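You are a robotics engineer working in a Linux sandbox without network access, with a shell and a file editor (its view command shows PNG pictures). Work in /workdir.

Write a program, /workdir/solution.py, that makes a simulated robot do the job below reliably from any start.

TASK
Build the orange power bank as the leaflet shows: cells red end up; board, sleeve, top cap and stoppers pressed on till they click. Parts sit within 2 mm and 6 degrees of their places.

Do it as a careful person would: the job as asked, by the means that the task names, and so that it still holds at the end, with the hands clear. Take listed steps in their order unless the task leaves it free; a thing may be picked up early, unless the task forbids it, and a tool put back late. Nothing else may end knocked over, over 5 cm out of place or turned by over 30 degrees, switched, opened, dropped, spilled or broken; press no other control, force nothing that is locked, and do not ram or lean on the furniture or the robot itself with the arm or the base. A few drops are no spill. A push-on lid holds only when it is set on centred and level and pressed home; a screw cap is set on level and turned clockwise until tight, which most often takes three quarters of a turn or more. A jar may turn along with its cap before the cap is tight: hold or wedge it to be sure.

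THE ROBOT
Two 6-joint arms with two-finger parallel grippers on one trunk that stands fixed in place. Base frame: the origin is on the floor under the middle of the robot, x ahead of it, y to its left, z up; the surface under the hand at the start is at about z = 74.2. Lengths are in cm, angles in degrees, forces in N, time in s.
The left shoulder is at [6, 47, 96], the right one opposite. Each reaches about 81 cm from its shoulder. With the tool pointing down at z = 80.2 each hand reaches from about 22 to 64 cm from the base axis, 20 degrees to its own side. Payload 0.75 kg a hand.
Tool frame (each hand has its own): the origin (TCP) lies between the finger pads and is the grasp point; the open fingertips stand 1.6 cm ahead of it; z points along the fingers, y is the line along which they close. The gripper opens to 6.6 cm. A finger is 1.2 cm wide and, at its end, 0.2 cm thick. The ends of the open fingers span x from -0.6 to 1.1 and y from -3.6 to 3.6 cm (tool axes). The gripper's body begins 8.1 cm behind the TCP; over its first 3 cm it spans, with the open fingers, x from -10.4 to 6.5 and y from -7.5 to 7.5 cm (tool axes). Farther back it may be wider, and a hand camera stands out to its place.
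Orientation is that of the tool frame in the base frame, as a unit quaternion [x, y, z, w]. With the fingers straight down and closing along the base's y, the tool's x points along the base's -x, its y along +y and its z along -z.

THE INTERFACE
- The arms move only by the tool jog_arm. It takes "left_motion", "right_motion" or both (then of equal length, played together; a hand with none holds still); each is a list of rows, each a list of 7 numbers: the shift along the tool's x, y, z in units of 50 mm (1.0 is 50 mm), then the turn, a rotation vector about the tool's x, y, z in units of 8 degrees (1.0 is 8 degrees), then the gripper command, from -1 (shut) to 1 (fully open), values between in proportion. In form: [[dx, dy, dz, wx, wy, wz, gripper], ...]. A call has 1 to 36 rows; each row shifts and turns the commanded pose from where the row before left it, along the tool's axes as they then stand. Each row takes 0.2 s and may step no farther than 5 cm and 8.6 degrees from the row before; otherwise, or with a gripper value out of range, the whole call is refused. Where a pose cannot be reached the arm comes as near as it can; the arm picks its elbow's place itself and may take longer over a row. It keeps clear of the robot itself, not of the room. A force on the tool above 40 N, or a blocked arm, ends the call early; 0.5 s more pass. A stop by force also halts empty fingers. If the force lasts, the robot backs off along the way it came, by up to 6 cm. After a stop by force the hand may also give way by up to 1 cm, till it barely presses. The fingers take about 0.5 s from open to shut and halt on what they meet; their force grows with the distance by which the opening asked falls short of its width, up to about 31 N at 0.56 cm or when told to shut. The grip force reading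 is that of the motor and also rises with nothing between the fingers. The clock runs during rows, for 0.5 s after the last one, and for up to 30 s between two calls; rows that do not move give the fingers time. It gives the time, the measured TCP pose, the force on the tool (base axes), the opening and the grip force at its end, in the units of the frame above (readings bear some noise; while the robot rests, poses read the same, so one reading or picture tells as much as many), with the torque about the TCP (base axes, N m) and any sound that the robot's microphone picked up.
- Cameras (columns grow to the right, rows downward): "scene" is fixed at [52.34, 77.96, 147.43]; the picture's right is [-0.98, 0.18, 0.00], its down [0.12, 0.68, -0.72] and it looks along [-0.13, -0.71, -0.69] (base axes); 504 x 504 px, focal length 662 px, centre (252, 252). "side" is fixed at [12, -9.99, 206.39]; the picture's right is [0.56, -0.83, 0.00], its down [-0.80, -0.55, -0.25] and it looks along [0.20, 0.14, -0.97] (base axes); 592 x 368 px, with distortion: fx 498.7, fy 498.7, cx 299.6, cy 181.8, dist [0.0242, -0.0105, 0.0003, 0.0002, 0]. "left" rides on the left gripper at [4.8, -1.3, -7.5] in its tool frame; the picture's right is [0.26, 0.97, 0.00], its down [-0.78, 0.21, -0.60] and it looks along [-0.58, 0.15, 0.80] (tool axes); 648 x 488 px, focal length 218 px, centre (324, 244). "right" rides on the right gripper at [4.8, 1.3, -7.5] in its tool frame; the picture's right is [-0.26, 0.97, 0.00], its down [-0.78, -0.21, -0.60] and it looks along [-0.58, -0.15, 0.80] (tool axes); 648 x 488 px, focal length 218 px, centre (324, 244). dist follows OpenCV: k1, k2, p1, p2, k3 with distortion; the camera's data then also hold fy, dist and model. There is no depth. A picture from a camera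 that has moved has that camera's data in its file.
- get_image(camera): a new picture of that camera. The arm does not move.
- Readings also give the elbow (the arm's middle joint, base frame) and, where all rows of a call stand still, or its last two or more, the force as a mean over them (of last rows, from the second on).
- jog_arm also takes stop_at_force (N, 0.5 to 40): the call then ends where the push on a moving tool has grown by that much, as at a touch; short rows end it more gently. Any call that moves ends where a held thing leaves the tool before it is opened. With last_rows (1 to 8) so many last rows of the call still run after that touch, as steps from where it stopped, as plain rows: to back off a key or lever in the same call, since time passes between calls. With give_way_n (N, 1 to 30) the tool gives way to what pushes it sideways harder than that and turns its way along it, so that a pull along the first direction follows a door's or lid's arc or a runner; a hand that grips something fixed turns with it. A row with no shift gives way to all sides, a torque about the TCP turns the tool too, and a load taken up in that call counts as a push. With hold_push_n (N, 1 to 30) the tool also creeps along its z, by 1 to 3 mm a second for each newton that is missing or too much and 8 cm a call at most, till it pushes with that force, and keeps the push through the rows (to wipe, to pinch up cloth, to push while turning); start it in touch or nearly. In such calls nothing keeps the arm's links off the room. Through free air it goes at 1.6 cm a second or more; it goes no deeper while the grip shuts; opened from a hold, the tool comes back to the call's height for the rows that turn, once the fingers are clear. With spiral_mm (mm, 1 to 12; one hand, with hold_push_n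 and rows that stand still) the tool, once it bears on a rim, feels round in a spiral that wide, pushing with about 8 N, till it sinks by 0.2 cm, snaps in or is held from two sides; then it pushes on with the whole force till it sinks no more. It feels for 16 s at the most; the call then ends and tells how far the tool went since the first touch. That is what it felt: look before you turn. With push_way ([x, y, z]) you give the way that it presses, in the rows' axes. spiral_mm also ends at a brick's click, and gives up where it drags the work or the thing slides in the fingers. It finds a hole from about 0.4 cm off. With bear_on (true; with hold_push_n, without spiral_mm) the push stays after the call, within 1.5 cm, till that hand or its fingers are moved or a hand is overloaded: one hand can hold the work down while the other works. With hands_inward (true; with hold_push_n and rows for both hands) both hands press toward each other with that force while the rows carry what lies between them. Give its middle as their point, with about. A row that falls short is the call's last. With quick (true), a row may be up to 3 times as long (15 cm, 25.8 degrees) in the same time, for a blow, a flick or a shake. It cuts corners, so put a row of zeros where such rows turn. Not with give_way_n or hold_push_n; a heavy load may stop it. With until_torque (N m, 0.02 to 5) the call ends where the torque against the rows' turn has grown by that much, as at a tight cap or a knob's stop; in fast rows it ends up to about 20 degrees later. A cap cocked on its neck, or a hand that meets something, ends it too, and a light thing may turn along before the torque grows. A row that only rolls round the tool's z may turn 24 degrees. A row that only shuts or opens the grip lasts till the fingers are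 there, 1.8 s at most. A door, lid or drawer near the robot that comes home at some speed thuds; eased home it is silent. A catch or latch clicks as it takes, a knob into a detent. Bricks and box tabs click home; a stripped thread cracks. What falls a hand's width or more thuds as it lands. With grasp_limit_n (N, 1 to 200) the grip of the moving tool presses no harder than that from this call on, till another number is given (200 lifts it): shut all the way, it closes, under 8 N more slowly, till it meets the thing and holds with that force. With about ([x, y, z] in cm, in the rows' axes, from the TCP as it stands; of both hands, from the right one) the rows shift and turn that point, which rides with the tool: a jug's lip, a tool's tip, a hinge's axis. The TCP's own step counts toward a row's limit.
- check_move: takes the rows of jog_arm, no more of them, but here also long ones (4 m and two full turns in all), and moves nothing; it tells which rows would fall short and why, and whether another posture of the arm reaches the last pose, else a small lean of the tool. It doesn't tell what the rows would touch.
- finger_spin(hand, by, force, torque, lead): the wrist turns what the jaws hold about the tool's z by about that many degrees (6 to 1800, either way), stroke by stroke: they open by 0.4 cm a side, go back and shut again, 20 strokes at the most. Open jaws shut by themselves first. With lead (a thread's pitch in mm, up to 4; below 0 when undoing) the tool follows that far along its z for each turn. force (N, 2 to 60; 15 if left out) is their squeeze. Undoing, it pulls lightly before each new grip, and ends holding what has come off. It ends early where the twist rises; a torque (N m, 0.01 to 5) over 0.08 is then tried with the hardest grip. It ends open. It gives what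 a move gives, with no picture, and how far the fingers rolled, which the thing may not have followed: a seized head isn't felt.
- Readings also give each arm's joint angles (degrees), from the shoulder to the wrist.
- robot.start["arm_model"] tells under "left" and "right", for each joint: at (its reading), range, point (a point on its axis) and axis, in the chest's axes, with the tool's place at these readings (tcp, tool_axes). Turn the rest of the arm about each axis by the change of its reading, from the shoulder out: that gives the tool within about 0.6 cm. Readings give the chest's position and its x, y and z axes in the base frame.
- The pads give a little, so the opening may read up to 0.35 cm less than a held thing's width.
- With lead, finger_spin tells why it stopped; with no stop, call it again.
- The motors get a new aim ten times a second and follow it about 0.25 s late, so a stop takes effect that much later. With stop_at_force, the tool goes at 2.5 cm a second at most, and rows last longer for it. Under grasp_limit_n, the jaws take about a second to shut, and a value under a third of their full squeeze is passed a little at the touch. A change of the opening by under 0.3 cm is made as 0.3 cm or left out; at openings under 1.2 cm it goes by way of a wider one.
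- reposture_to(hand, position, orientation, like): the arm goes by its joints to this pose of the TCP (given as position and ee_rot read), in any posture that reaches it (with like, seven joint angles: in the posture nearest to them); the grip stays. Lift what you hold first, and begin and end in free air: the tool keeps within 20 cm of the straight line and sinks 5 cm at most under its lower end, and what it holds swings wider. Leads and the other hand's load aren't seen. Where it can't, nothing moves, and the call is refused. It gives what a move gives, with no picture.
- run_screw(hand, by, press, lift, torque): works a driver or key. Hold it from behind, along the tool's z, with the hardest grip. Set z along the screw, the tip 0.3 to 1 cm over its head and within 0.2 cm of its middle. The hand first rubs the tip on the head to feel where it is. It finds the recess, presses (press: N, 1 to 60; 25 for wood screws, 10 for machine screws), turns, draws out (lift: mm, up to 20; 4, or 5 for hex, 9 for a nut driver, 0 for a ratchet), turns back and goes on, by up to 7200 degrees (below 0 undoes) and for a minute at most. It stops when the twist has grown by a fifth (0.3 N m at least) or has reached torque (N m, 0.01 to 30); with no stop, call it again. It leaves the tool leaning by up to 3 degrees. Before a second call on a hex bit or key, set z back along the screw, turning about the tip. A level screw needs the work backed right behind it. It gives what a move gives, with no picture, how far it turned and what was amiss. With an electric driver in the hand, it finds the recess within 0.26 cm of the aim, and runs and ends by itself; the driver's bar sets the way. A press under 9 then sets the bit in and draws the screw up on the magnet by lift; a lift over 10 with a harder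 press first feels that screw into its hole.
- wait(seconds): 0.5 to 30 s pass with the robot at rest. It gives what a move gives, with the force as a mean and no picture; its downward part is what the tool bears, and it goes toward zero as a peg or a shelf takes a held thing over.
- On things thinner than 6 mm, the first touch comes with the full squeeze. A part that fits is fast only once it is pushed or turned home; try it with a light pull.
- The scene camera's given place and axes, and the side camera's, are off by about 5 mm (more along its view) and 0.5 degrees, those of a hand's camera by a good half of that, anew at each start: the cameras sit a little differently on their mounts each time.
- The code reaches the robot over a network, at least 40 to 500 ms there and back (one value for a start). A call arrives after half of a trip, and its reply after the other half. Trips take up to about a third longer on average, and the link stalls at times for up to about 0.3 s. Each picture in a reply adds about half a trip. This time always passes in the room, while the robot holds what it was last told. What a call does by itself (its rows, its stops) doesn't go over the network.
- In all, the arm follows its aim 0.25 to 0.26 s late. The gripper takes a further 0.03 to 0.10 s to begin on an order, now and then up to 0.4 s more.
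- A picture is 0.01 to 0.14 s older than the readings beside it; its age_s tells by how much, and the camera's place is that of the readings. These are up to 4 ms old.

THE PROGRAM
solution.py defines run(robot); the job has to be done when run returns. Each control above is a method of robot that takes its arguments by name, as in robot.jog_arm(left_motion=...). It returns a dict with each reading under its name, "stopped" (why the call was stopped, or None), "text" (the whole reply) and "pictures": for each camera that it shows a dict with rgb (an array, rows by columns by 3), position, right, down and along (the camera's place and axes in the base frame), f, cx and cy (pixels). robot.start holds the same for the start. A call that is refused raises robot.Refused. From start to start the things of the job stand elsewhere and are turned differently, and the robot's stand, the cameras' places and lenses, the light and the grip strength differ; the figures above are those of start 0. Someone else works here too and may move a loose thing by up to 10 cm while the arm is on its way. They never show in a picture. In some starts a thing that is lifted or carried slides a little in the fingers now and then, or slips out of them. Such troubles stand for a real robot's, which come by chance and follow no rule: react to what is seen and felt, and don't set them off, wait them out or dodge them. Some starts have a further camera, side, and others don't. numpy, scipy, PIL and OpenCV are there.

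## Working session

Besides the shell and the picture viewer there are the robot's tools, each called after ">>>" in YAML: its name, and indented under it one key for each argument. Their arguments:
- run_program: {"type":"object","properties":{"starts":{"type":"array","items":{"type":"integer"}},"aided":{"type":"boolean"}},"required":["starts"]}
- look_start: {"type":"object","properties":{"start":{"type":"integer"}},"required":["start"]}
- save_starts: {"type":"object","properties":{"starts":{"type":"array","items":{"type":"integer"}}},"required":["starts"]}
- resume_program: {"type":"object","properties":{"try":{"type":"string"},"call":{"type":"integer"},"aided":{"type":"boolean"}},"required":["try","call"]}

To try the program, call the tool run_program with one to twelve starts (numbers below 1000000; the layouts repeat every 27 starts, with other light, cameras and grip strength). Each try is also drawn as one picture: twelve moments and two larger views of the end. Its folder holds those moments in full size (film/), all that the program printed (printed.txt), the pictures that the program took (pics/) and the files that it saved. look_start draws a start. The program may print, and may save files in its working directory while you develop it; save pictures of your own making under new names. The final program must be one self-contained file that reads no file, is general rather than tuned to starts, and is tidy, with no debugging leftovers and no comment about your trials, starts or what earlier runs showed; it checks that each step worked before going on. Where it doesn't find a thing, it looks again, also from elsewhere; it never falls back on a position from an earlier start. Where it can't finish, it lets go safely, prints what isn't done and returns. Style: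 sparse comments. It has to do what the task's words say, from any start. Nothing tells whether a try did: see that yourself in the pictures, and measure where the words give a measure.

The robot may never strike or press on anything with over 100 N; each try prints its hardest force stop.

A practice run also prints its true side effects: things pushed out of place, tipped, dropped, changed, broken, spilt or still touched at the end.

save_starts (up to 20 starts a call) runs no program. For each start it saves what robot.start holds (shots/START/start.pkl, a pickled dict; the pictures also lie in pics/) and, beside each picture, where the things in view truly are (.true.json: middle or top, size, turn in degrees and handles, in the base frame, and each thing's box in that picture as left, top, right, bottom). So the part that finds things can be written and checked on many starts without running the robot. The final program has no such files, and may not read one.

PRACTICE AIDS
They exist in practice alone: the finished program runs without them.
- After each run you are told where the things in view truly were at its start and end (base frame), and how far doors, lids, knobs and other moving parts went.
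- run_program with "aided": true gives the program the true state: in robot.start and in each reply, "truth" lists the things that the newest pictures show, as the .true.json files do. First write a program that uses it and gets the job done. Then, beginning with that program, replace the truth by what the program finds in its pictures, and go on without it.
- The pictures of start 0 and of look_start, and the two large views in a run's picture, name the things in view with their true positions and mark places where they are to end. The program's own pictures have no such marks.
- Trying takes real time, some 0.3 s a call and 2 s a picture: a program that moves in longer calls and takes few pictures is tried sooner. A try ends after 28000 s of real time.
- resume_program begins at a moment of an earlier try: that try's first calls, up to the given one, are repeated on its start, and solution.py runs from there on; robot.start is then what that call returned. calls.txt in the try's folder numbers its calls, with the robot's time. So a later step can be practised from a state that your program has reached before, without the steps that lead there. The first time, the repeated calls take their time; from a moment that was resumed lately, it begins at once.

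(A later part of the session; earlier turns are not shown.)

>>> run_program:
  starts: [405,406,407,408,409,410,411,412,413,414,415,416]
  aided: false

```text
start 405: the program ran to its end; ended at 1232 s after 706 calls; force stops 0; side effects: none; picture: runs/047_start405/film.png
truly, at the start (base frame, cm): cell carrier middle [31.9, -4.6, 75.4], turned 33.0 degrees; lithium cell middle [55.4, 36.9, 77.4], turned 174.0 degrees; lithium cell middle [55.4, 26.3, 77.4], turned 161.0 degrees; lithium cell middle [55.2, 20.2, 77.4], turned 93.0 degrees; lithium cell middle [46.3, 39.5, 77.4], turned 140.0 degrees; lithium cell middle [30.8, 27.9, 77.4], turned 52.0 degrees; lithium cell middle [42.0, 20.9, 77.4], turned -39.0 degrees; contact frame middle [50.4, -1.7, 74.8], turned -148.0 degrees; charger board middle [28.3, 10.8, 75.5], turned -25.0 degrees; case sleeve middle [54.3, 9.3, 76.8], turned 95.0 degrees; top cap middle [42.5, 9.8, 74.7], turned 162.0 degrees; dust stopper middle [41.7, -3.8, 74.8], turned 25.0 degrees; dust stopper middle [56.0, 16.1, 74.8], turned -92.0 degrees; upper cover middle [28.5, -14.0, 74.7], turned -90.0 degrees; back shell middle [45.5, -14.5, 75.1], turned -90.0 degrees; flex cable middle [40.0, -24.0, 74.8], turned -90.0 degrees
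truly, at the end (base frame, cm): cell carrier middle [34.1, 32.7, 75.4], turned -91.0 degrees; lithium cell middle [33.1, 34.9, 77.9], turned -145.0 degrees; lithium cell middle [35.2, 30.5, 77.9], turned 147.0 degrees; lithium cell middle [33.0, 30.6, 77.9], turned 168.0 degrees; lithium cell middle [35.3, 32.7, 77.9], turned 75.0 degrees; contact frame middle [34.1, 32.7, 81.3], turned 89.0 degrees; charger board middle [34.1, 32.7, 82.5], turned -91.0 degrees; case sleeve middle [34.1, 32.7, 79.1], turned -91.0 degrees; top cap middle [34.1, 32.7, 83.4], turned 89.0 degrees; dust stopper middle [34.1, 30.7, 84.0], turned 90.0 degrees; dust stopper middle [34.2, 34.7, 84.0], turned 89.0 degrees; speaker box middle [28.5, -37.0, 75.2], turned -90.0 degrees; camera window middle [28.0, -31.0, 75.1], turned -90.0 degrees; lower cover middle [28.5, -24.0, 74.7], turned -90.0 degrees; board cleaner bottle middle [15.0, 71.3, 103.4], turned 0.0 degrees; flex cable middle [40.0, -24.0, 74.8], turned -90.0 degrees
The power bank is built.

start 406: the program ran to its end; ended at 802 s after 509 calls; force stops 0; side effects: none; picture: runs/047_start406/film.png
truly, at the start (base frame, cm): cell carrier middle [39.0, 13.7, 75.4], turned 165.0 degrees; lithium cell middle [49.5, 37.7, 77.4], turned 157.0 degrees; lithium cell middle [50.2, 27.3, 77.4], turned 17.0 degrees; lithium cell middle [49.1, 5.8, 77.4], turned -83.0 degrees; lithium cell middle [41.7, 41.8, 77.4], turned -75.0 degrees; lithium cell middle [34.4, 39.4, 77.4], turned 136.0 degrees; lithium cell middle [36.7, 7.4, 77.4], turned -94.0 degrees; contact frame middle [43.5, -3.8, 74.8], turned 92.0 degrees; charger board middle [30.0, -5.9, 75.0], turned -165.0 degrees; case sleeve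 middle [53.8, 14.1, 76.8], turned -70.0 degrees; top cap middle [26.7, 6.1, 74.7], turned 161.0 degrees; dust stopper middle [37.7, 33.1, 74.8], turned 150.0 degrees; dust stopper middle [53.4, 5.8, 74.8], turned 57.0 degrees; upper cover middle [28.5, -14.0, 74.7], turned -90.0 degrees; back shell middle [45.5, -14.5, 75.1], turned -90.0 degrees; lower cover middle [28.5, -24.0, 74.7], turned -90.0 degrees
truly, at the end (base frame, cm): cell carrier middle [33.7, 24.4, 75.4], turned -180.0 degrees; lithium cell middle [31.5, 23.3, 77.9], turned 8.0 degrees; lithium cell middle [33.7, 23.3, 77.9], turned -4.0 degrees; lithium cell middle [35.9, 25.5, 77.9], turned -154.0 degrees; lithium cell middle [31.5, 25.5, 77.9], turned -78.0 degrees; lithium cell middle [33.7, 25.5, 77.9], turned -114.0 degrees; lithium cell middle [35.9, 23.3, 77.9], turned -46.0 degrees; contact frame middle [33.7, 24.4, 81.3], turned 1.0 degrees; charger board middle [33.7, 24.4, 82.5], turned -179.0 degrees; case sleeve middle [33.7, 24.4, 79.1], turned 0.0 degrees; top cap middle [33.7, 24.4, 83.4], turned -180.0 degrees; dust stopper middle [31.7, 24.4, 84.0], turned 1.0 degrees; dust stopper middle [35.7, 24.4, 84.0], turned -1.0 degrees; speaker box middle [28.5, -37.0, 75.2], turned -90.0 degrees; camera window middle [28.0, -31.0, 75.1], turned -90.0 degrees; lower cover middle [28.5, -24.0, 74.7], turned -90.0 degrees
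The power bank is built.

start 407: the program ran to its end; ended at 775 s after 494 calls; force stops 0; side effects: none; picture: runs/047_start407/film.png
truly, at the start (base frame, cm): cell carrier middle [50.7, 20.3, 75.4], turned -93.0 degrees; lithium cell middle [61.0, 40.4, 77.4], turned -6.0 degrees; lithium cell middle [59.8, 35.0, 77.4], turned -157.0 degrees; lithium cell middle [61.8, 25.4, 77.4], turned -96.0 degrees; lithium cell middle [49.5, 51.3, 74.9], turned 2.0 degrees; lithium cell middle [33.4, 45.9, 77.4], turned 78.0 degrees; lithium cell middle [42.8, 15.4, 77.4], turned 11.0 degrees; contact frame middle [33.8, 27.6, 74.8], turned -63.0 degrees; charger board middle [62.2, 17.0, 75.0], turned -151.0 degrees; case sleeve middle [54.9, 1.6, 76.8], turned -77.0 degrees; top cap middle [36.1, 39.4, 74.7], turned -23.0 degrees; dust stopper middle [54.9, 43.8, 74.8], turned -125.0 degrees; dust stopper middle [43.8, 20.5, 74.8], turned 59.0 degrees; upper cover middle [33.5, -9.0, 74.7], turned -90.0 degrees; back shell middle [50.5, -9.5, 75.1], turned -90.0 degrees; lower cover middle [33.5, -19.0, 74.7], turned -90.0 degrees
truly, at the end (base frame, cm): cell carrier middle [31.0, 11.8, 75.4], turned -75.0 degrees; lithium cell middle [29.4, 13.6, 77.9], turned -62.0 degrees; lithium cell middle [30.5, 9.4, 77.9], turned 143.0 degrees; lithium cell middle [32.6, 10.0, 77.9], turned -178.0 degrees; lithium cell middle [31.5, 14.2, 77.9], turned 134.0 degrees; lithium cell middle [32.1, 12.1, 77.9], turned 124.0 degrees; lithium cell middle [29.9, 11.5, 77.9], turned 1.0 degrees; contact frame middle [31.0, 11.8, 81.3], turned -75.0 degrees; charger board middle [31.0, 11.8, 82.5], turned 106.0 degrees; case sleeve middle [31.0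, 11.8, 79.1], turned -75.0 degrees; top cap middle [31.0, 11.8, 83.4], turned -75.0 degrees; dust stopper middle [30.4, 13.7, 84.0], turned 106.0 degrees; dust stopper middle [31.5, 9.9, 84.0], turned 106.0 degrees; speaker box middle [33.5, -32.0, 75.2], turned -90.0 degrees; camera window middle [33.0, -26.0, 75.1], turned -90.0 degrees; lower cover middle [33.5, -19.0, 74.7], turned -90.0 degrees
The power bank is built.

start 408: the program ran to its end; ended at 867 s after 541 calls; force stops 0; side effects: none; picture: runs/047_start408/film.png
truly, at the start (base frame, cm): cell carrier middle [39.5, 17.4, 75.4], turned 106.0 degrees; lithium cell middle [50.5, 41.2, 77.4], turned 141.0 degrees; lithium cell middle [49.8, 18.3, 77.4], turned -106.0 degrees; lithium cell middle [56.9, 16.8, 77.4], turned 72.0 degrees; lithium cell middle [46.1, 38.1, 77.4], turned 162.0 degrees; lithium cell middle [27.2, 21.5, 77.4], turned -76.0 degrees; lithium cell middle [28.2, 14.5, 77.4], turned 9.0 degrees; contact frame middle [43.7, 6.6, 74.8], turned -14.0 degrees; charger board middle [32.6, 8.2, 75.5], turned -36.0 degrees; case sleeve middle [54.0, -2.3, 76.8], turned -60.0 degrees; top cap middle [39.8, 42.7, 74.7], turned -106.0 degrees; dust stopper middle [34.7, 1.9, 74.8], turned 169.0 degrees; dust stopper middle [24.4, 27.3, 74.8], turned 36.0 degrees; upper cover middle [28.5, -14.0, 74.7], turned -90.0 degrees; back shell middle [45.5, -14.5, 75.1], turned -90.0 degrees; flex cable middle [40.0, -24.0, 74.8], turned -90.0 degrees
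truly, at the end (base frame, cm): cell carrier middle [39.8, 15.8, 75.4], turned 160.0 degrees; lithium cell middle [40.2, 16.8, 77.9], turned -118.0 degrees; lithium cell middle [38.1, 17.6, 77.9], turned 165.0 degrees; lithium cell middle [42.2, 16.1, 77.9], turned -76.0 degrees; lithium cell middle [37.4, 15.5, 77.9], turned 121.0 degrees; lithium cell middle [39.4, 14.8, 77.9], turned -77.0 degrees; lithium cell middle [41.5, 14.0, 77.9], turned 55.0 degrees; contact frame middle [39.8, 15.8, 81.3], turned -21.0 degrees; charger board middle [39.8, 15.8, 82.5], turned -21.0 degrees; case sleeve middle [39.8, 15.8, 79.1], turned 160.0 degrees; top cap middle [39.8, 15.8, 83.4], turned -20.0 degrees; dust stopper middle [41.7, 15.1, 84.0], turned 160.0 degrees; dust stopper middle [37.9, 16.5, 84.0], turned -20.0 degrees; speaker box middle [28.5, -37.0, 75.2], turned -90.0 degrees; camera window middle [28.0, -31.0, 75.1], turned -90.0 degrees; board cleaner cap middle [15.0, 71.3, 111.6], turned 0.0 degrees
The power bank is built.

start 409: the program ran to its end; ended at 1060 s after 641 calls; force stops 0; side effects: none; picture: runs/047_start409/film.png
truly, at the start (base frame, cm): cell carrier middle [53.9, -3.7, 75.4], turned -165.0 degrees; lithium cell middle [49.2, 37.9, 77.4], turned 5.0 degrees; lithium cell middle [46.7, 20.9, 77.4], turned 171.0 degrees; lithium cell middle [44.6, 13.6, 77.4], turned 169.0 degrees; lithium cell middle [42.4, 39.4, 77.4], turned -149.0 degrees; lithium cell middle [31.7, 23.0, 77.4], turned 95.0 degrees; lithium cell middle [27.6, 22.7, 77.4], turned -57.0 degrees; contact frame middle [34.9, -4.7, 74.8], turned -167.0 degrees; charger board middle [45.1, 6.9, 75.0], turned -131.0 degrees; case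 sleeve middle [57.8, 19.4, 76.8], turned -120.0 degrees; top cap middle [27.7, 31.7, 74.7], turned 133.0 degrees; dust stopper middle [43.3, 0.8, 74.8], turned 152.0 degrees; dust stopper middle [59.1, 7.5, 74.7], turned 89.0 degrees; upper cover middle [28.5, -14.0, 74.7], turned -90.0 degrees; back shell middle [45.5, -14.5, 75.1], turned -90.0 degrees; lower cover middle [28.5, -24.0, 74.7], turned -90.0 degrees
truly, at the end (base frame, cm): cell carrier middle [26.2, 5.9, 75.4], turned -76.0 degrees; lithium cell middle [24.6, 7.8, 77.9], turned -90.0 degrees; lithium cell middle [25.2, 5.7, 77.9], turned 112.0 degrees; lithium cell middle [25.7, 3.5, 77.9], turned 138.0 degrees; lithium cell middle [27.8, 4.1, 77.9], turned 64.0 degrees; lithium cell middle [27.3, 6.2, 77.9], turned 126.0 degrees; lithium cell middle [26.8, 8.3, 77.9], turned -127.0 degrees; contact frame middle [26.2, 5.9, 81.3], turned 104.0 degrees; charger board middle [26.2, 5.9, 82.5], turned -76.0 degrees; case sleeve middle [26.2, 5.9, 79.0], turned -76.0 degrees; top cap middle [26.2, 5.9, 83.4], turned 104.0 degrees; dust stopper middle [26.7, 4.0, 84.0], turned 103.0 degrees; dust stopper middle [25.8, 7.9, 84.0], turned -75.0 degrees; speaker box middle [28.5, -37.0, 75.2], turned -90.0 degrees; camera window middle [28.0, -31.0, 75.1], turned -90.0 degrees; board cleaner cap middle [15.0, 71.3, 111.6], turned 0.0 degrees
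The power bank is built.

start 410: the program ran to its end; ended at 1594 s after 802 calls; force stops 0; side effects: none; picture: runs/047_start410/film.png
truly, at the start (base frame, cm): cell carrier middle [55.5, -2.9, 75.4], turned 105.0 degrees; lithium cell middle [55.8, 34.2, 77.4], turned 18.0 degrees; lithium cell middle [52.1, 28.1, 77.4], turned -165.0 degrees; lithium cell middle [48.5, -7.2, 77.4], turned -54.0 degrees; lithium cell middle [35.1, 42.8, 77.4], turned -118.0 degrees; lithium cell middle [38.0, 29.0, 77.4], turned -162.0 degrees; lithium cell middle [42.3, 19.4, 77.4], turned 149.0 degrees; contact frame middle [27.3, 24.2, 74.8], turned -177.0 degrees; charger board middle [34.4, -2.6, 75.4], turned -51.0 degrees; case sleeve middle [56.4, 16.3, 76.8], turned -123.0 degrees; top cap middle [44.8, 11.9, 74.7], turned 116.0 degrees; dust stopper middle [34.9, 22.5, 74.8], turned -157.0 degrees; dust stopper middle [37.4, 4.9, 74.8], turned -148.0 degrees; upper cover middle [28.5, -14.0, 74.7], turned -90.0 degrees; lower cover middle [28.5, -24.0, 74.7], turned -90.0 degrees; back shell middle [45.5, -14.5, 75.1], turned -90.0 degrees
truly, at the end (base frame, cm): cell carrier middle [25.6, 4.4, 75.4], turned 19.0 degrees; lithium cell middle [25.9, 3.4, 77.9], turned -51.0 degrees; lithium cell middle [23.1, 4.7, 77.9], turned 49.0 degrees; lithium cell middle [28.0, 4.1, 77.9], turned -116.0 degrees; lithium cell middle [23.8, 2.6, 77.9], turned -130.0 degrees; lithium cell middle [27.3, 6.1, 77.9], turned -116.0 degrees; lithium cell middle [25.2, 5.4, 77.9], turned 98.0 degrees; contact frame middle [25.6, 4.4, 81.3], turned -161.0 degrees; charger board middle [25.6, 4.4, 82.5], turned -161.0 degrees; case sleeve middle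 [25.6, 4.4, 79.1], turned -161.0 degrees; top cap middle [25.6, 4.4, 83.4], turned -161.0 degrees; dust stopper middle [27.4, 5.0, 84.0], turned -161.0 degrees; dust stopper middle [23.7, 3.7, 84.0], turned 20.0 degrees; speaker box middle [28.5, -37.0, 75.2], turned -90.0 degrees; camera window middle [28.0, -31.0, 75.1], turned -90.0 degrees; lower cover middle [28.5, -24.0, 74.7], turned -90.0 degrees
The power bank is built.

start 411: the program ran to its end; ended at 2846 s after 1107 calls; force stops 0; side effects: none; picture: runs/047_start411/film.png
truly, at the start (base frame, cm): cell carrier middle [45.9, 17.2, 75.4], turned -125.0 degrees; lithium cell middle [61.4, 46.5, 74.9], turned 178.0 degrees; lithium cell middle [54.2, 19.2, 77.4], turned -70.0 degrees; lithium cell middle [49.1, 4.3, 77.4], turned -38.0 degrees; lithium cell middle [35.2, 26.5, 77.4], turned 27.0 degrees; lithium cell middle [36.8, 22.0, 77.4], turned 106.0 degrees; lithium cell middle [30.7, 22.7, 77.4], turned 177.0 degrees; contact frame middle [42.4, 1.8, 74.8], turned -73.0 degrees; charger board middle [42.6, -6.7, 75.0], turned -155.0 degrees; case sleeve middle [57.3, 2.9, 76.8], turned 89.0 degrees; top cap middle [38.2, 34.2, 74.7], turned -176.0 degrees; dust stopper middle [29.1, 2.5, 74.8], turned -42.0 degrees; dust stopper middle [57.5, 14.1, 74.8], turned -80.0 degrees; upper cover middle [33.5, -14.0, 74.7], turned -90.0 degrees; back shell middle [50.5, -14.5, 75.1], turned -90.0 degrees; lower cover middle [33.5, -24.0, 74.7], turned -90.0 degrees
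truly, at the end (base frame, cm): cell carrier middle [32.0, 11.4, 76.8], turned -54.0 degrees; lithium cell middle [28.6, 11.6, 77.8], turned -54.0 degrees; lithium cell middle [29.9, 9.8, 77.8], turned -54.0 degrees; lithium cell middle [31.2, 8.0, 77.8], turned -53.0 degrees; lithium cell middle [28.6, 11.5, 75.6], turned 126.0 degrees; lithium cell middle [31.2, 8.0, 75.6], turned 127.0 degrees; lithium cell middle [29.9, 9.8, 75.6], turned 123.0 degrees; contact frame middle [27.2, 7.8, 76.7], turned -53.0 degrees; charger board middle [26.2, 7.1, 76.7], turned -53.0 degrees; case sleeve middle [29.0, 9.2, 76.8], turned -54.0 degrees; top cap middle [25.5, 6.6, 76.8], turned 126.0 degrees; dust stopper middle [35.0, 28.5, 74.8], turned -106.0 degrees; dust stopper middle [20.0, -8.1, 5.4], turned 152.0 degrees; speaker box middle [33.5, -37.0, 75.2], turned -90.0 degrees; camera window middle [33.0, -31.0, 75.1], turned -90.0 degrees; board cleaner bottle middle [20.0, 71.3, 103.4], turned 0.0 degrees
Stopped: the stopper did not go home. Not done: stopper 2.

start 412: the program ran to its end; ended at 843 s after 494 calls; force stops 0; side effects: none; picture: runs/047_start412/film.png
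truly, at the start (base frame, cm): cell carrier middle [33.2, 33.3, 75.4], turned -108.0 degrees; lithium cell middle [45.7, 38.6, 77.4], turned 68.0 degrees; lithium cell middle [47.0, 29.5, 77.4], turned -50.0 degrees; lithium cell middle [57.2, 22.2, 77.4], turned 4.0 degrees; lithium cell middle [34.9, 41.9, 77.4], turned 92.0 degrees; lithium cell middle [34.6, 21.3, 77.4], turned 81.0 degrees; lithium cell middle [26.5, 16.6, 77.4], turned 38.0 degrees; contact frame middle [42.5, 18.4, 74.8], turned -88.0 degrees; charger board middle [41.4, 8.8, 75.0], turned -170.0 degrees; case sleeve middle [44.0, -1.3, 76.8], turned -105.0 degrees; top cap middle [55.9, 35.2, 74.7], turned 76.0 degrees; dust stopper middle [46.9, 6.0, 74.8], turned 32.0 degrees; dust stopper middle [59.4, 6.0, 74.5], turned -9.0 degrees; speaker box middle [28.5, -37.0, 75.2], turned -90.0 degrees; camera window middle [28.0, -31.0, 75.1], turned -90.0 degrees; board cleaner bottle middle [15.0, 71.3, 103.4], turned 0.0 degrees
truly, at the end (base frame, cm): cell carrier middle [33.7, 26.4, 75.4], turned -75.0 degrees; lithium cell middle [34.8, 26.7, 77.9], turned 115.0 degrees; lithium cell middle [32.6, 26.1, 77.9], turned -64.0 degrees; lithium cell middle [35.4, 24.5, 77.9], turned -18.0 degrees; lithium cell middle [34.2, 28.8, 77.9], turned -116.0 degrees; lithium cell middle [33.2, 24.0, 77.9], turned 49.0 degrees; lithium cell middle [32.1, 28.2, 77.9], turned -133.0 degrees; contact frame middle [33.7, 26.4, 81.3], turned -75.0 degrees; charger board middle [33.7, 26.4, 82.5], turned -75.0 degrees; case sleeve middle [33.7, 26.4, 79.1], turned 105.0 degrees; top cap middle [33.7, 26.4, 83.4], turned -75.0 degrees; dust stopper middle [34.2, 24.5, 84.0], turned 101.0 degrees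; dust stopper middle [33.1, 28.4, 84.0], turned 105.0 degrees; speaker box middle [28.5, -37.0, 75.2], turned -90.0 degrees; camera window middle [28.0, -31.0, 75.1], turned -90.0 degrees; lower cover middle [28.5, -24.0, 74.7], turned -90.0 degrees
The power bank is built.

start 413: the program ran to its end; ended at 1340 s after 646 calls; force stops 0; side effects: none; picture: runs/047_start413/film.png
truly, at the start (base frame, cm): cell carrier middle [50.4, 9.6, 75.4], turned -52.0 degrees; lithium cell middle [58.8, 39.6, 77.4], turned -142.0 degrees; lithium cell middle [60.2, 33.9, 77.4], turned 102.0 degrees; lithium cell middle [58.5, 22.7, 77.4], turned -37.0 degrees; lithium cell middle [50.6, 40.2, 77.4], turned -23.0 degrees; lithium cell middle [43.0, 32.2, 77.4], turned 161.0 degrees; lithium cell middle [38.7, 16.2, 77.4], turned 135.0 degrees; contact frame middle [39.6, 8.7, 74.8], turned -117.0 degrees; charger board middle [36.3, 0.1, 75.7], turned -99.0 degrees; case sleeve middle [52.7, -2.3, 76.8], turned -55.0 degrees; top cap middle [35.7, 37.3, 74.7], turned 149.0 degrees; dust stopper middle [29.2, 24.6, 74.8], turned 90.0 degrees; dust stopper middle [58.1, 6.2, 74.8], turned -167.0 degrees; upper cover middle [33.5, -14.0, 74.7], turned -90.0 degrees; lower cover middle [33.5, -24.0, 74.7], turned -90.0 degrees; back shell middle [50.5, -14.5, 75.1], turned -90.0 degrees
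truly, at the end (base frame, cm): cell carrier middle [36.9, 25.0, 75.4], turned -106.0 degrees; lithium cell middle [38.6, 26.8, 77.9], turned 14.0 degrees; lithium cell middle [36.5, 27.4, 77.9], turned 169.0 degrees; lithium cell middle [37.4, 22.6, 77.9], turned -5.0 degrees; lithium cell middle [38.0, 24.7, 77.9], turned -22.0 degrees; lithium cell middle [35.8, 25.3, 77.9], turned 150.0 degrees; contact frame middle [36.9, 25.0, 81.3], turned -106.0 degrees; charger board middle [36.9, 25.0, 82.5], turned -106.0 degrees; case sleeve middle [36.9, 25.0, 79.1], turned 74.0 degrees; top cap middle [36.9, 25.0, 83.4], turned 74.0 degrees; dust stopper middle [36.4, 23.1, 84.0], turned 73.0 degrees; dust stopper middle [37.5, 26.9, 84.0], turned -106.0 degrees; speaker box middle [33.5, -37.0, 75.2], turned -90.0 degrees; camera window middle [33.0, -31.0, 75.1], turned -90.0 degrees; board cleaner bottle middle [20.0, 71.3, 103.4], turned 0.0 degrees; lower cover middle [33.5, -24.0, 74.7], turned -90.0 degrees
The power bank is built.

start 414: the program ran to its end; ended at 848 s after 545 calls; force stops 0; side effects: none; picture: runs/047_start414/film.png
truly, at the start (base frame, cm): cell carrier middle [35.0, 24.9, 75.4], turned -171.0 degrees; lithium cell middle [33.8, 39.0, 77.4], turned 94.0 degrees; lithium cell middle [53.0, 24.1, 77.4], turned -75.0 degrees; lithium cell middle [50.4, 31.1, 77.4], turned 77.0 degrees; lithium cell middle [34.3, 34.0, 77.4], turned -108.0 degrees; lithium cell middle [27.0, 21.3, 77.4], turned 103.0 degrees; lithium cell middle [31.5, 8.5, 77.4], turned 42.0 degrees; contact frame middle [51.9, 7.3, 74.8], turned 38.0 degrees; charger board middle [52.5, -2.3, 75.0], turned 170.0 degrees; case sleeve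 middle [39.5, -2.3, 76.8], turned -40.0 degrees; top cap middle [58.9, 40.8, 74.6], turned -81.0 degrees; dust stopper middle [53.9, 19.0, 74.8], turned -10.0 degrees; dust stopper middle [23.7, 34.4, 74.8], turned 16.0 degrees; upper cover middle [28.5, -14.0, 74.7], turned -90.0 degrees; back shell middle [45.5, -14.5, 75.1], turned -90.0 degrees; board cleaner bottle middle [15.0, 71.3, 103.4], turned 0.0 degrees
truly, at the end (base frame, cm): cell carrier middle [33.8, 23.4, 75.4], turned 165.0 degrees; lithium cell middle [35.6, 21.8, 77.9], turned 50.0 degrees; lithium cell middle [36.2, 23.9, 77.9], turned -91.0 degrees; lithium cell middle [34.1, 24.5, 77.9], turned 51.0 degrees; lithium cell middle [31.4, 22.9, 77.9], turned -27.0 degrees; lithium cell middle [33.5, 22.4, 77.9], turned 63.0 degrees; lithium cell middle [32.0, 25.0, 77.9], turned 88.0 degrees; contact frame middle [33.8, 23.4, 81.3], turned 165.0 degrees; charger board middle [33.8, 23.4, 82.5], turned 165.0 degrees; case sleeve middle [33.8, 23.4, 79.1], turned 165.0 degrees; top cap middle [33.8, 23.4, 83.4], turned 165.0 degrees; dust stopper middle [31.8, 24.0, 84.0], turned -14.0 degrees; dust stopper middle [35.7, 22.9, 84.0], turned -15.0 degrees; speaker box middle [28.5, -37.0, 75.2], turned -90.0 degrees; camera window middle [28.0, -31.0, 75.1], turned -90.0 degrees; lower cover middle [28.5, -24.0, 74.7], turned -90.0 degrees
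The power bank is built.

start 415: the program ran to its end; ended at 776 s after 490 calls; force stops 0; side effects: none; picture: runs/047_start415/film.png
truly, at the start (base frame, cm): cell carrier middle [57.5, 22.6, 75.4], turned -103.0 degrees; lithium cell middle [55.7, 38.5, 77.4], turned 106.0 degrees; lithium cell middle [50.0, 24.3, 77.4], turned 100.0 degrees; lithium cell middle [52.4, 7.4, 77.4], turned 28.0 degrees; lithium cell middle [36.6, 27.4, 77.4], turned 137.0 degrees; lithium cell middle [33.8, 34.8, 77.4], turned -128.0 degrees; lithium cell middle [33.8, 11.6, 77.4], turned 8.0 degrees; contact frame middle [45.1, 3.8, 74.8], turned 167.0 degrees; charger board middle [40.1, 12.7, 75.0], turned -1.0 degrees; case sleeve middle [27.5, -4.8, 76.8], turned 166.0 degrees; top cap middle [27.4, 20.7, 74.7], turned 68.0 degrees; dust stopper middle [50.3, 40.0, 74.8], turned 61.0 degrees; dust stopper middle [46.7, 12.7, 74.8], turned -36.0 degrees; upper cover middle [28.5, -14.0, 74.7], turned -90.0 degrees; lower cover middle [28.5, -24.0, 74.7], turned -90.0 degrees; leaflet middle [74.2, 21.1, 87.3], turned -88.0 degrees
truly, at the end (base frame, cm): cell carrier middle [54.6, 28.4, 75.4], turned 1.0 degrees; lithium cell middle [56.8, 29.5, 77.9], turned -55.0 degrees; lithium cell middle [54.6, 27.3, 77.9], turned 112.0 degrees; lithium cell middle [52.4, 29.5, 77.9], turned 20.0 degrees; lithium cell middle [52.4, 27.3, 77.9], turned 176.0 degrees; lithium cell middle [54.6, 29.5, 77.9], turned -5.0 degrees; lithium cell middle [56.8, 27.4, 77.9], turned 58.0 degrees; contact frame middle [54.6, 28.4, 81.3], turned -179.0 degrees; charger board middle [54.6, 28.4, 82.5], turned 1.0 degrees; case sleeve middle [54.6, 28.4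, 79.1], turned 1.0 degrees; top cap middle [54.6, 28.4, 83.4], turned 1.0 degrees; dust stopper middle [52.6, 28.4, 84.0], turned 1.0 degrees; dust stopper middle [56.6, 28.4, 84.0], turned 1.0 degrees; speaker box middle [28.5, -37.0, 75.2], turned -90.0 degrees; camera window middle [28.0, -31.0, 75.1], turned -90.0 degrees; board cleaner bottle middle [15.0, 71.3, 103.4], turned 0.0 degrees
The power bank is built.

start 416: the program ran to its end; ended at 896 s after 503 calls; force stops 0; side effects: none; picture: runs/047_start416/film.png
truly, at the start (base frame, cm): cell carrier middle [55.6, 18.1, 75.4], turned -15.0 degrees; lithium cell middle [58.4, 46.4, 77.4], turned 176.0 degrees; lithium cell middle [63.2, 22.9, 77.4], turned -109.0 degrees; lithium cell middle [59.7, 28.6, 77.4], turned 40.0 degrees; lithium cell middle [41.3, 44.3, 77.4], turned -51.0 degrees; lithium cell middle [31.4, 25.6, 77.4], turned 143.0 degrees; lithium cell middle [35.8, 18.4, 77.4], turned 22.0 degrees; contact frame middle [40.2, 25.8, 74.8], turned -54.0 degrees; charger board middle [33.1, 8.9, 75.0], turned 81.0 degrees; case sleeve middle [55.0, 0.0, 76.8], turned -5.0 degrees; top cap middle [30.5, 18.9, 74.7], turned 90.0 degrees; dust stopper middle [38.7, 14.8, 74.8], turned 87.0 degrees; dust stopper middle [42.4, 12.7, 74.8], turned 3.0 degrees; upper cover middle [33.5, -9.0, 74.7], turned -90.0 degrees; lower cover middle [33.5, -19.0, 74.7], turned -90.0 degrees; back shell middle [50.5, -9.5, 75.1], turned -90.0 degrees
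truly, at the end (base frame, cm): cell carrier middle [39.1, 35.5, 75.4], turned 1.0 degrees; lithium cell middle [36.9, 36.6, 77.9], turned -39.0 degrees; lithium cell middle [39.1, 36.6, 77.9], turned 133.0 degrees; lithium cell middle [36.9, 34.4, 77.9], turned -29.0 degrees; lithium cell middle [41.3, 34.4, 77.9], turned -176.0 degrees; lithium cell middle [39.1, 34.4, 77.9], turned 48.0 degrees; contact frame middle [39.1, 35.5, 81.3], turned 0.0 degrees; case sleeve middle [39.1, 35.5, 79.1], turned -179.0 degrees; top cap middle [39.1, 35.5, 83.4], turned -179.0 degrees; dust stopper middle [37.1, 35.5, 84.0], turned 1.0 degrees; dust stopper middle [41.1, 35.5, 84.0], turned 1.0 degrees; speaker box middle [33.5, -32.0, 75.2], turned -90.0 degrees; camera window middle [33.0, -26.0, 75.1], turned -90.0 degrees; lower cover middle [33.5, -19.0, 74.7], turned -90.0 degrees; board cleaner cap middle [20.0, 76.3, 111.6], turned 0.0 degrees; board cleaner bottle middle [20.0, 76.3, 103.4], turned 0.0 degrees
The power bank is built.
```

```bash
cd /workdir; ls runs/047_start411; cat runs/047_start411/printed.txt; for d in runs/047_start4*; do echo $d $(grep -c "left the tool" $d/calls.txt) $(grep -ci "thud" $d/calls.txt) $(wc -l < $d/calls.txt); done; tail -5 runs/047_start411/calls.txt | cut -c1-300
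```

```text
calls.txt
film
film.png
pics
printed.txt
solution.py
Stopped: the stopper did not go home. Not done: stopper 2.
runs/047_start405 0 0 706
runs/047_start406 0 0 509
runs/047_start407 0 0 494
runs/047_start408 0 0 541
runs/047_start409 0 0 641
runs/047_start410 0 0 802
runs/047_start411 0 0 1107
runs/047_start412 0 0 494
runs/047_start413 0 0 646
runs/047_start414 0 0 545
runs/047_start415 0 0 490
runs/047_start416 0 0 503
1103 2836.7 s jog_arm
1104 2838.5 s jog_arm
1105 2840.4 s jog_arm
1106 2840.7 s get_image
1107 2845.8 s jog_arm
```

View /workdir/runs/047_start411/film.png

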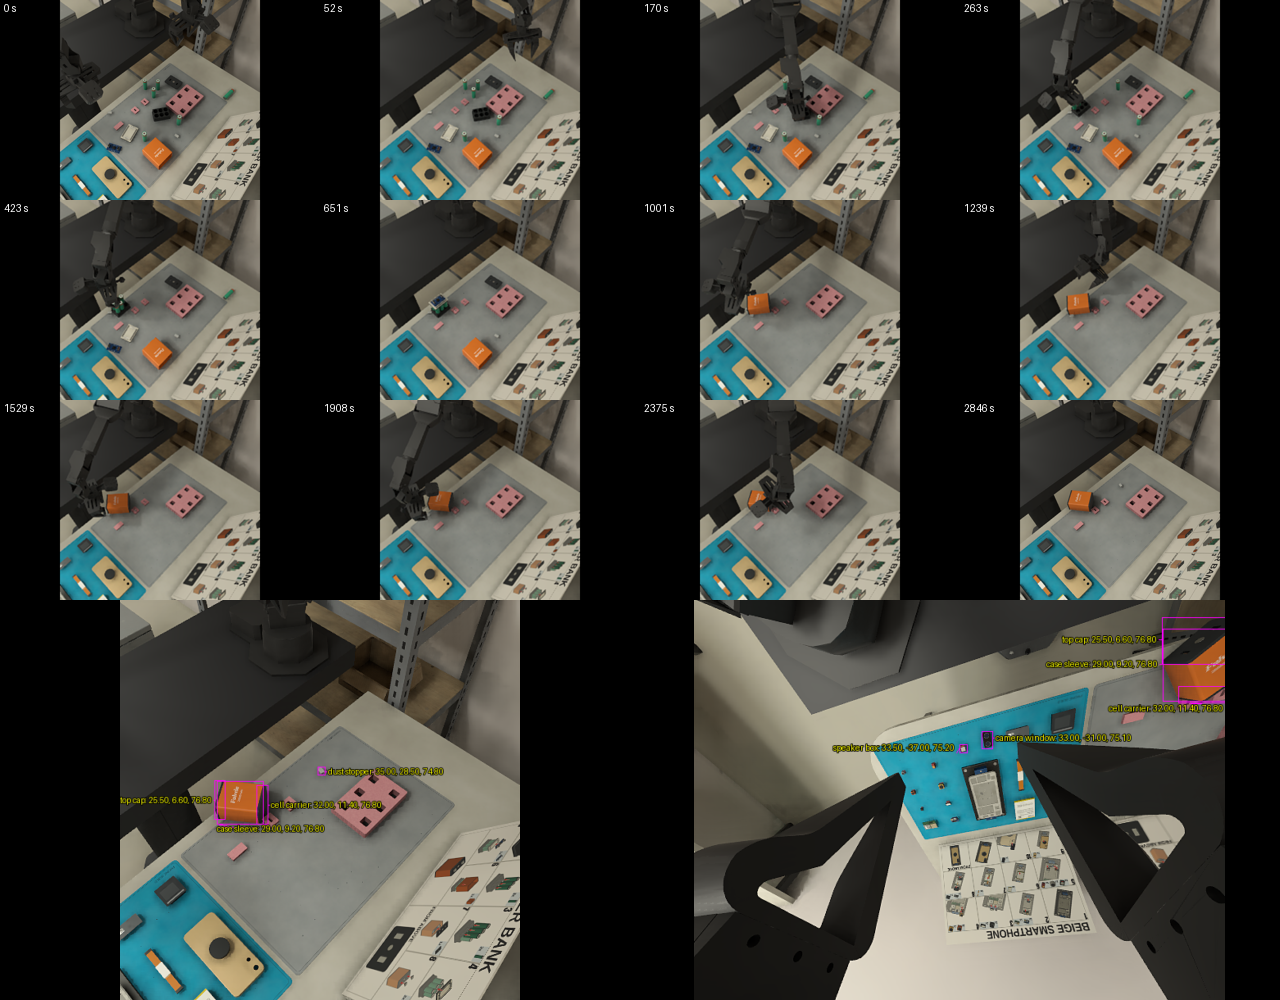

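```bash
cd /workdir; ls runs/047_start411/pics | wc -l; ls runs/047_start411/pics | head -5; ls runs/047_start411/film; awk '$2>640 && $2<1060' runs/047_start411/calls.txt | grep -v jog_arm | awk '{printf "%s:%s:%s ", $1,$2,$4}'; echo; cat dev/vw.py; cat build.py; wc -l src/*
```

```text
584
000_left.json
000_left.png
000_right.json
000_right.png
000_scene.json
00_0s.png
01_52s.png
02_170s.png
03_263s.png
04_423s.png
05_651s.png
06_1001s.png
07_1239s.png
08_1529s.png
09_1908s.png
10_2375s.png
11_2846s.png
342:646.4:get_image 344:652.5:reposture_to 346:655.6:get_image 348:658.1:get_image 350:661.0:get_image 352:665.5:get_image 354:668.2:get_image 356:672.0:get_image 358:675.3:get_image 360:678.8:get_image 362:683.1:get_image 364:687.6:get_image 366:691.0:get_image 368:693.5:get_image 370:696.5:get_image 372:700.4:get_image 374:717.3:reposture_to 376:722.8:get_image 384:733.3:get_image 386:740.7:get_image 394:751.1:get_image 395:752.8:reposture_to 397:759.9:get_image 403:768.0:get_image 406:777.9:get_image 414:788.4:get_image 415:789.8:reposture_to 417:796.5:get_image 425:807.6:get_image 427:814.4:get_image 435:828.4:reposture_to 437:831.3:reposture_to 438:831.6:get_image 447:843.3:get_image 448:844.5:reposture_to 457:858.1:reposture_to 468:871.8:get_image 469:873.5:reposture_to 471:878.1:get_image 478:888.1:get_image 480:893.8:get_image 487:903.8:get_image 495:914.3:get_image 496:915.5:reposture_to 509:933.1:get_image 510:934.9:reposture_to 512:940.2:get_image 521:958.0:get_image 530:968.9:get_image 537:977.9:get_image 538:983.1:reposture_to 540:988.0:get_image 545:1003.9:get_image 547:1006.8:get_image 549:1013.2:get_image 551:1017.1:get_image 553:1052.4:get_image 555:1057.5:get_image 
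# usage: vw.py run out cols scale items...   (item: N = raw view, Ntag = dbg picture)
import sys,glob,pickle,cv2,numpy as np
sys.path.insert(0,'/workdir')
from mont import mont
run=glob.glob('/workdir/runs/'+sys.argv[1]+'*')[0];ims=[]
for it in sys.argv[5:]:
    if it.isdigit():
        im=cv2.imdecode(pickle.load(open(f'{run}/view{int(it):03d}.pkl','rb'))['png'],1)[...,::-1].copy()
    else:
        n=''.join(c for c in it if c.isdigit());tag=it[len(n):]
        im=cv2.imread(sorted(glob.glob(f'{run}/dbg_{int(n):03d}_{tag}*'))[0])
    cv2.putText(im,it,(3,18),0,.7,(0,255,255),2);ims.append(im)
mont(ims,'/workdir/v/'+sys.argv[2]+'.png',int(sys.argv[3]),float(sys.argv[4]))
import re,glob,sys
dbg='dbg' in sys.argv
out=[]
for f in sorted(glob.glob('src/[a-j]_*.py')):
    for l in open(f).read().splitlines():
        if l.endswith('#DEV'): continue
        if l.endswith('#DBG') and not dbg: continue
        out.append(l)
s='\n'.join(out)+'\n'
s=re.sub(r'\n{4,}','\n\n\n',s)
if dbg:
    s="import sys; sys.path.insert(0,'/workdir/dev')\nfrom harness import *\n"+s+'''
_run=run
def run(robot):
    global PX
    PX=Proxy(robot); t0=time.process_time()
    try: _run(PX)
    except SystemExit as e: print(e)
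    finally: print('END calls',PX.n,'t',PX.last.get('t'),'cpu %.0f'%(time.process_time()-t0))
FAILS=[0]
def failing(builder):
    FAILS[0]+=1; note('   at call',PX.n)
    if FAILS[0]>=%d or PX.n>%d: raise SystemExit('too many failures')
PF=eval(%r);RNG=[];FUMBLED=collections.Counter()
def fumble(hand,path):
    if not hand.held: return False
    if not RNG: RNG.append(np.random.default_rng(int(abs(hand.errors).sum()*1e6)))
    name=hand.held.shape.name
    if FUMBLED[id(hand.held)] or RNG[0].random()>=PF.get(name,0): return False
    FUMBLED[id(hand.held)]+=1;k=RNG[0].integers(1,len(path)+1)
    hand.follow(path[:k]);note('~~ FUMBLE',name,pos(hand.pose@hand.hold@shift(*hand.held.shape.middle)),'stack',pos(hand.table.stack) if hand.table.built() else None)
    hand.grip=min(hand.opening+1.0,WIDE)
    if k<len(path): hand.follow(path[k:k+3])
    else: hand.set_grip(hand.grip)
    hand.line(raised(hand.pose,1.5));hand.set_grip(0);FAILS[0]-=1
    return True
def checkpoint(builder, done):
    note('#### done',done,'call',PX.n,'t',PX.last.get('t'));tb=builder.table
    if done==0: pickle.dump((builder.left.errors,tb.mat,tb.grey,[(s.pose,s.half,s.radius) for s in tb.room],[(s.pose,s.half,s.radius) for s in tb.foams],[(p.shape.name,p.pose) for p in tb.parts]),open('table.pkl','wb'))
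'''.replace('%r',repr(sys.argv[4] if len(sys.argv)>4 else '{}')).replace('>=%d','>='+sys.argv[2]).replace('>%d','>'+sys.argv[3])
open('solution.py','w').write(s)
print(len(s.splitlines()),'lines')
      0 src/__pycache__
    128 src/a_geom.py
    105 src/b_kin.py
    162 src/c_arm.py
    269 src/d_shapes.py
    224 src/e_vision.py
    163 src/f_calib.py
    296 src/g_plan.py
    225 src/h_hand.py
    441 src/i_table.py
    503 src/j_task.py
   2516 totalwc: src/__pycache__: Is a directory
```

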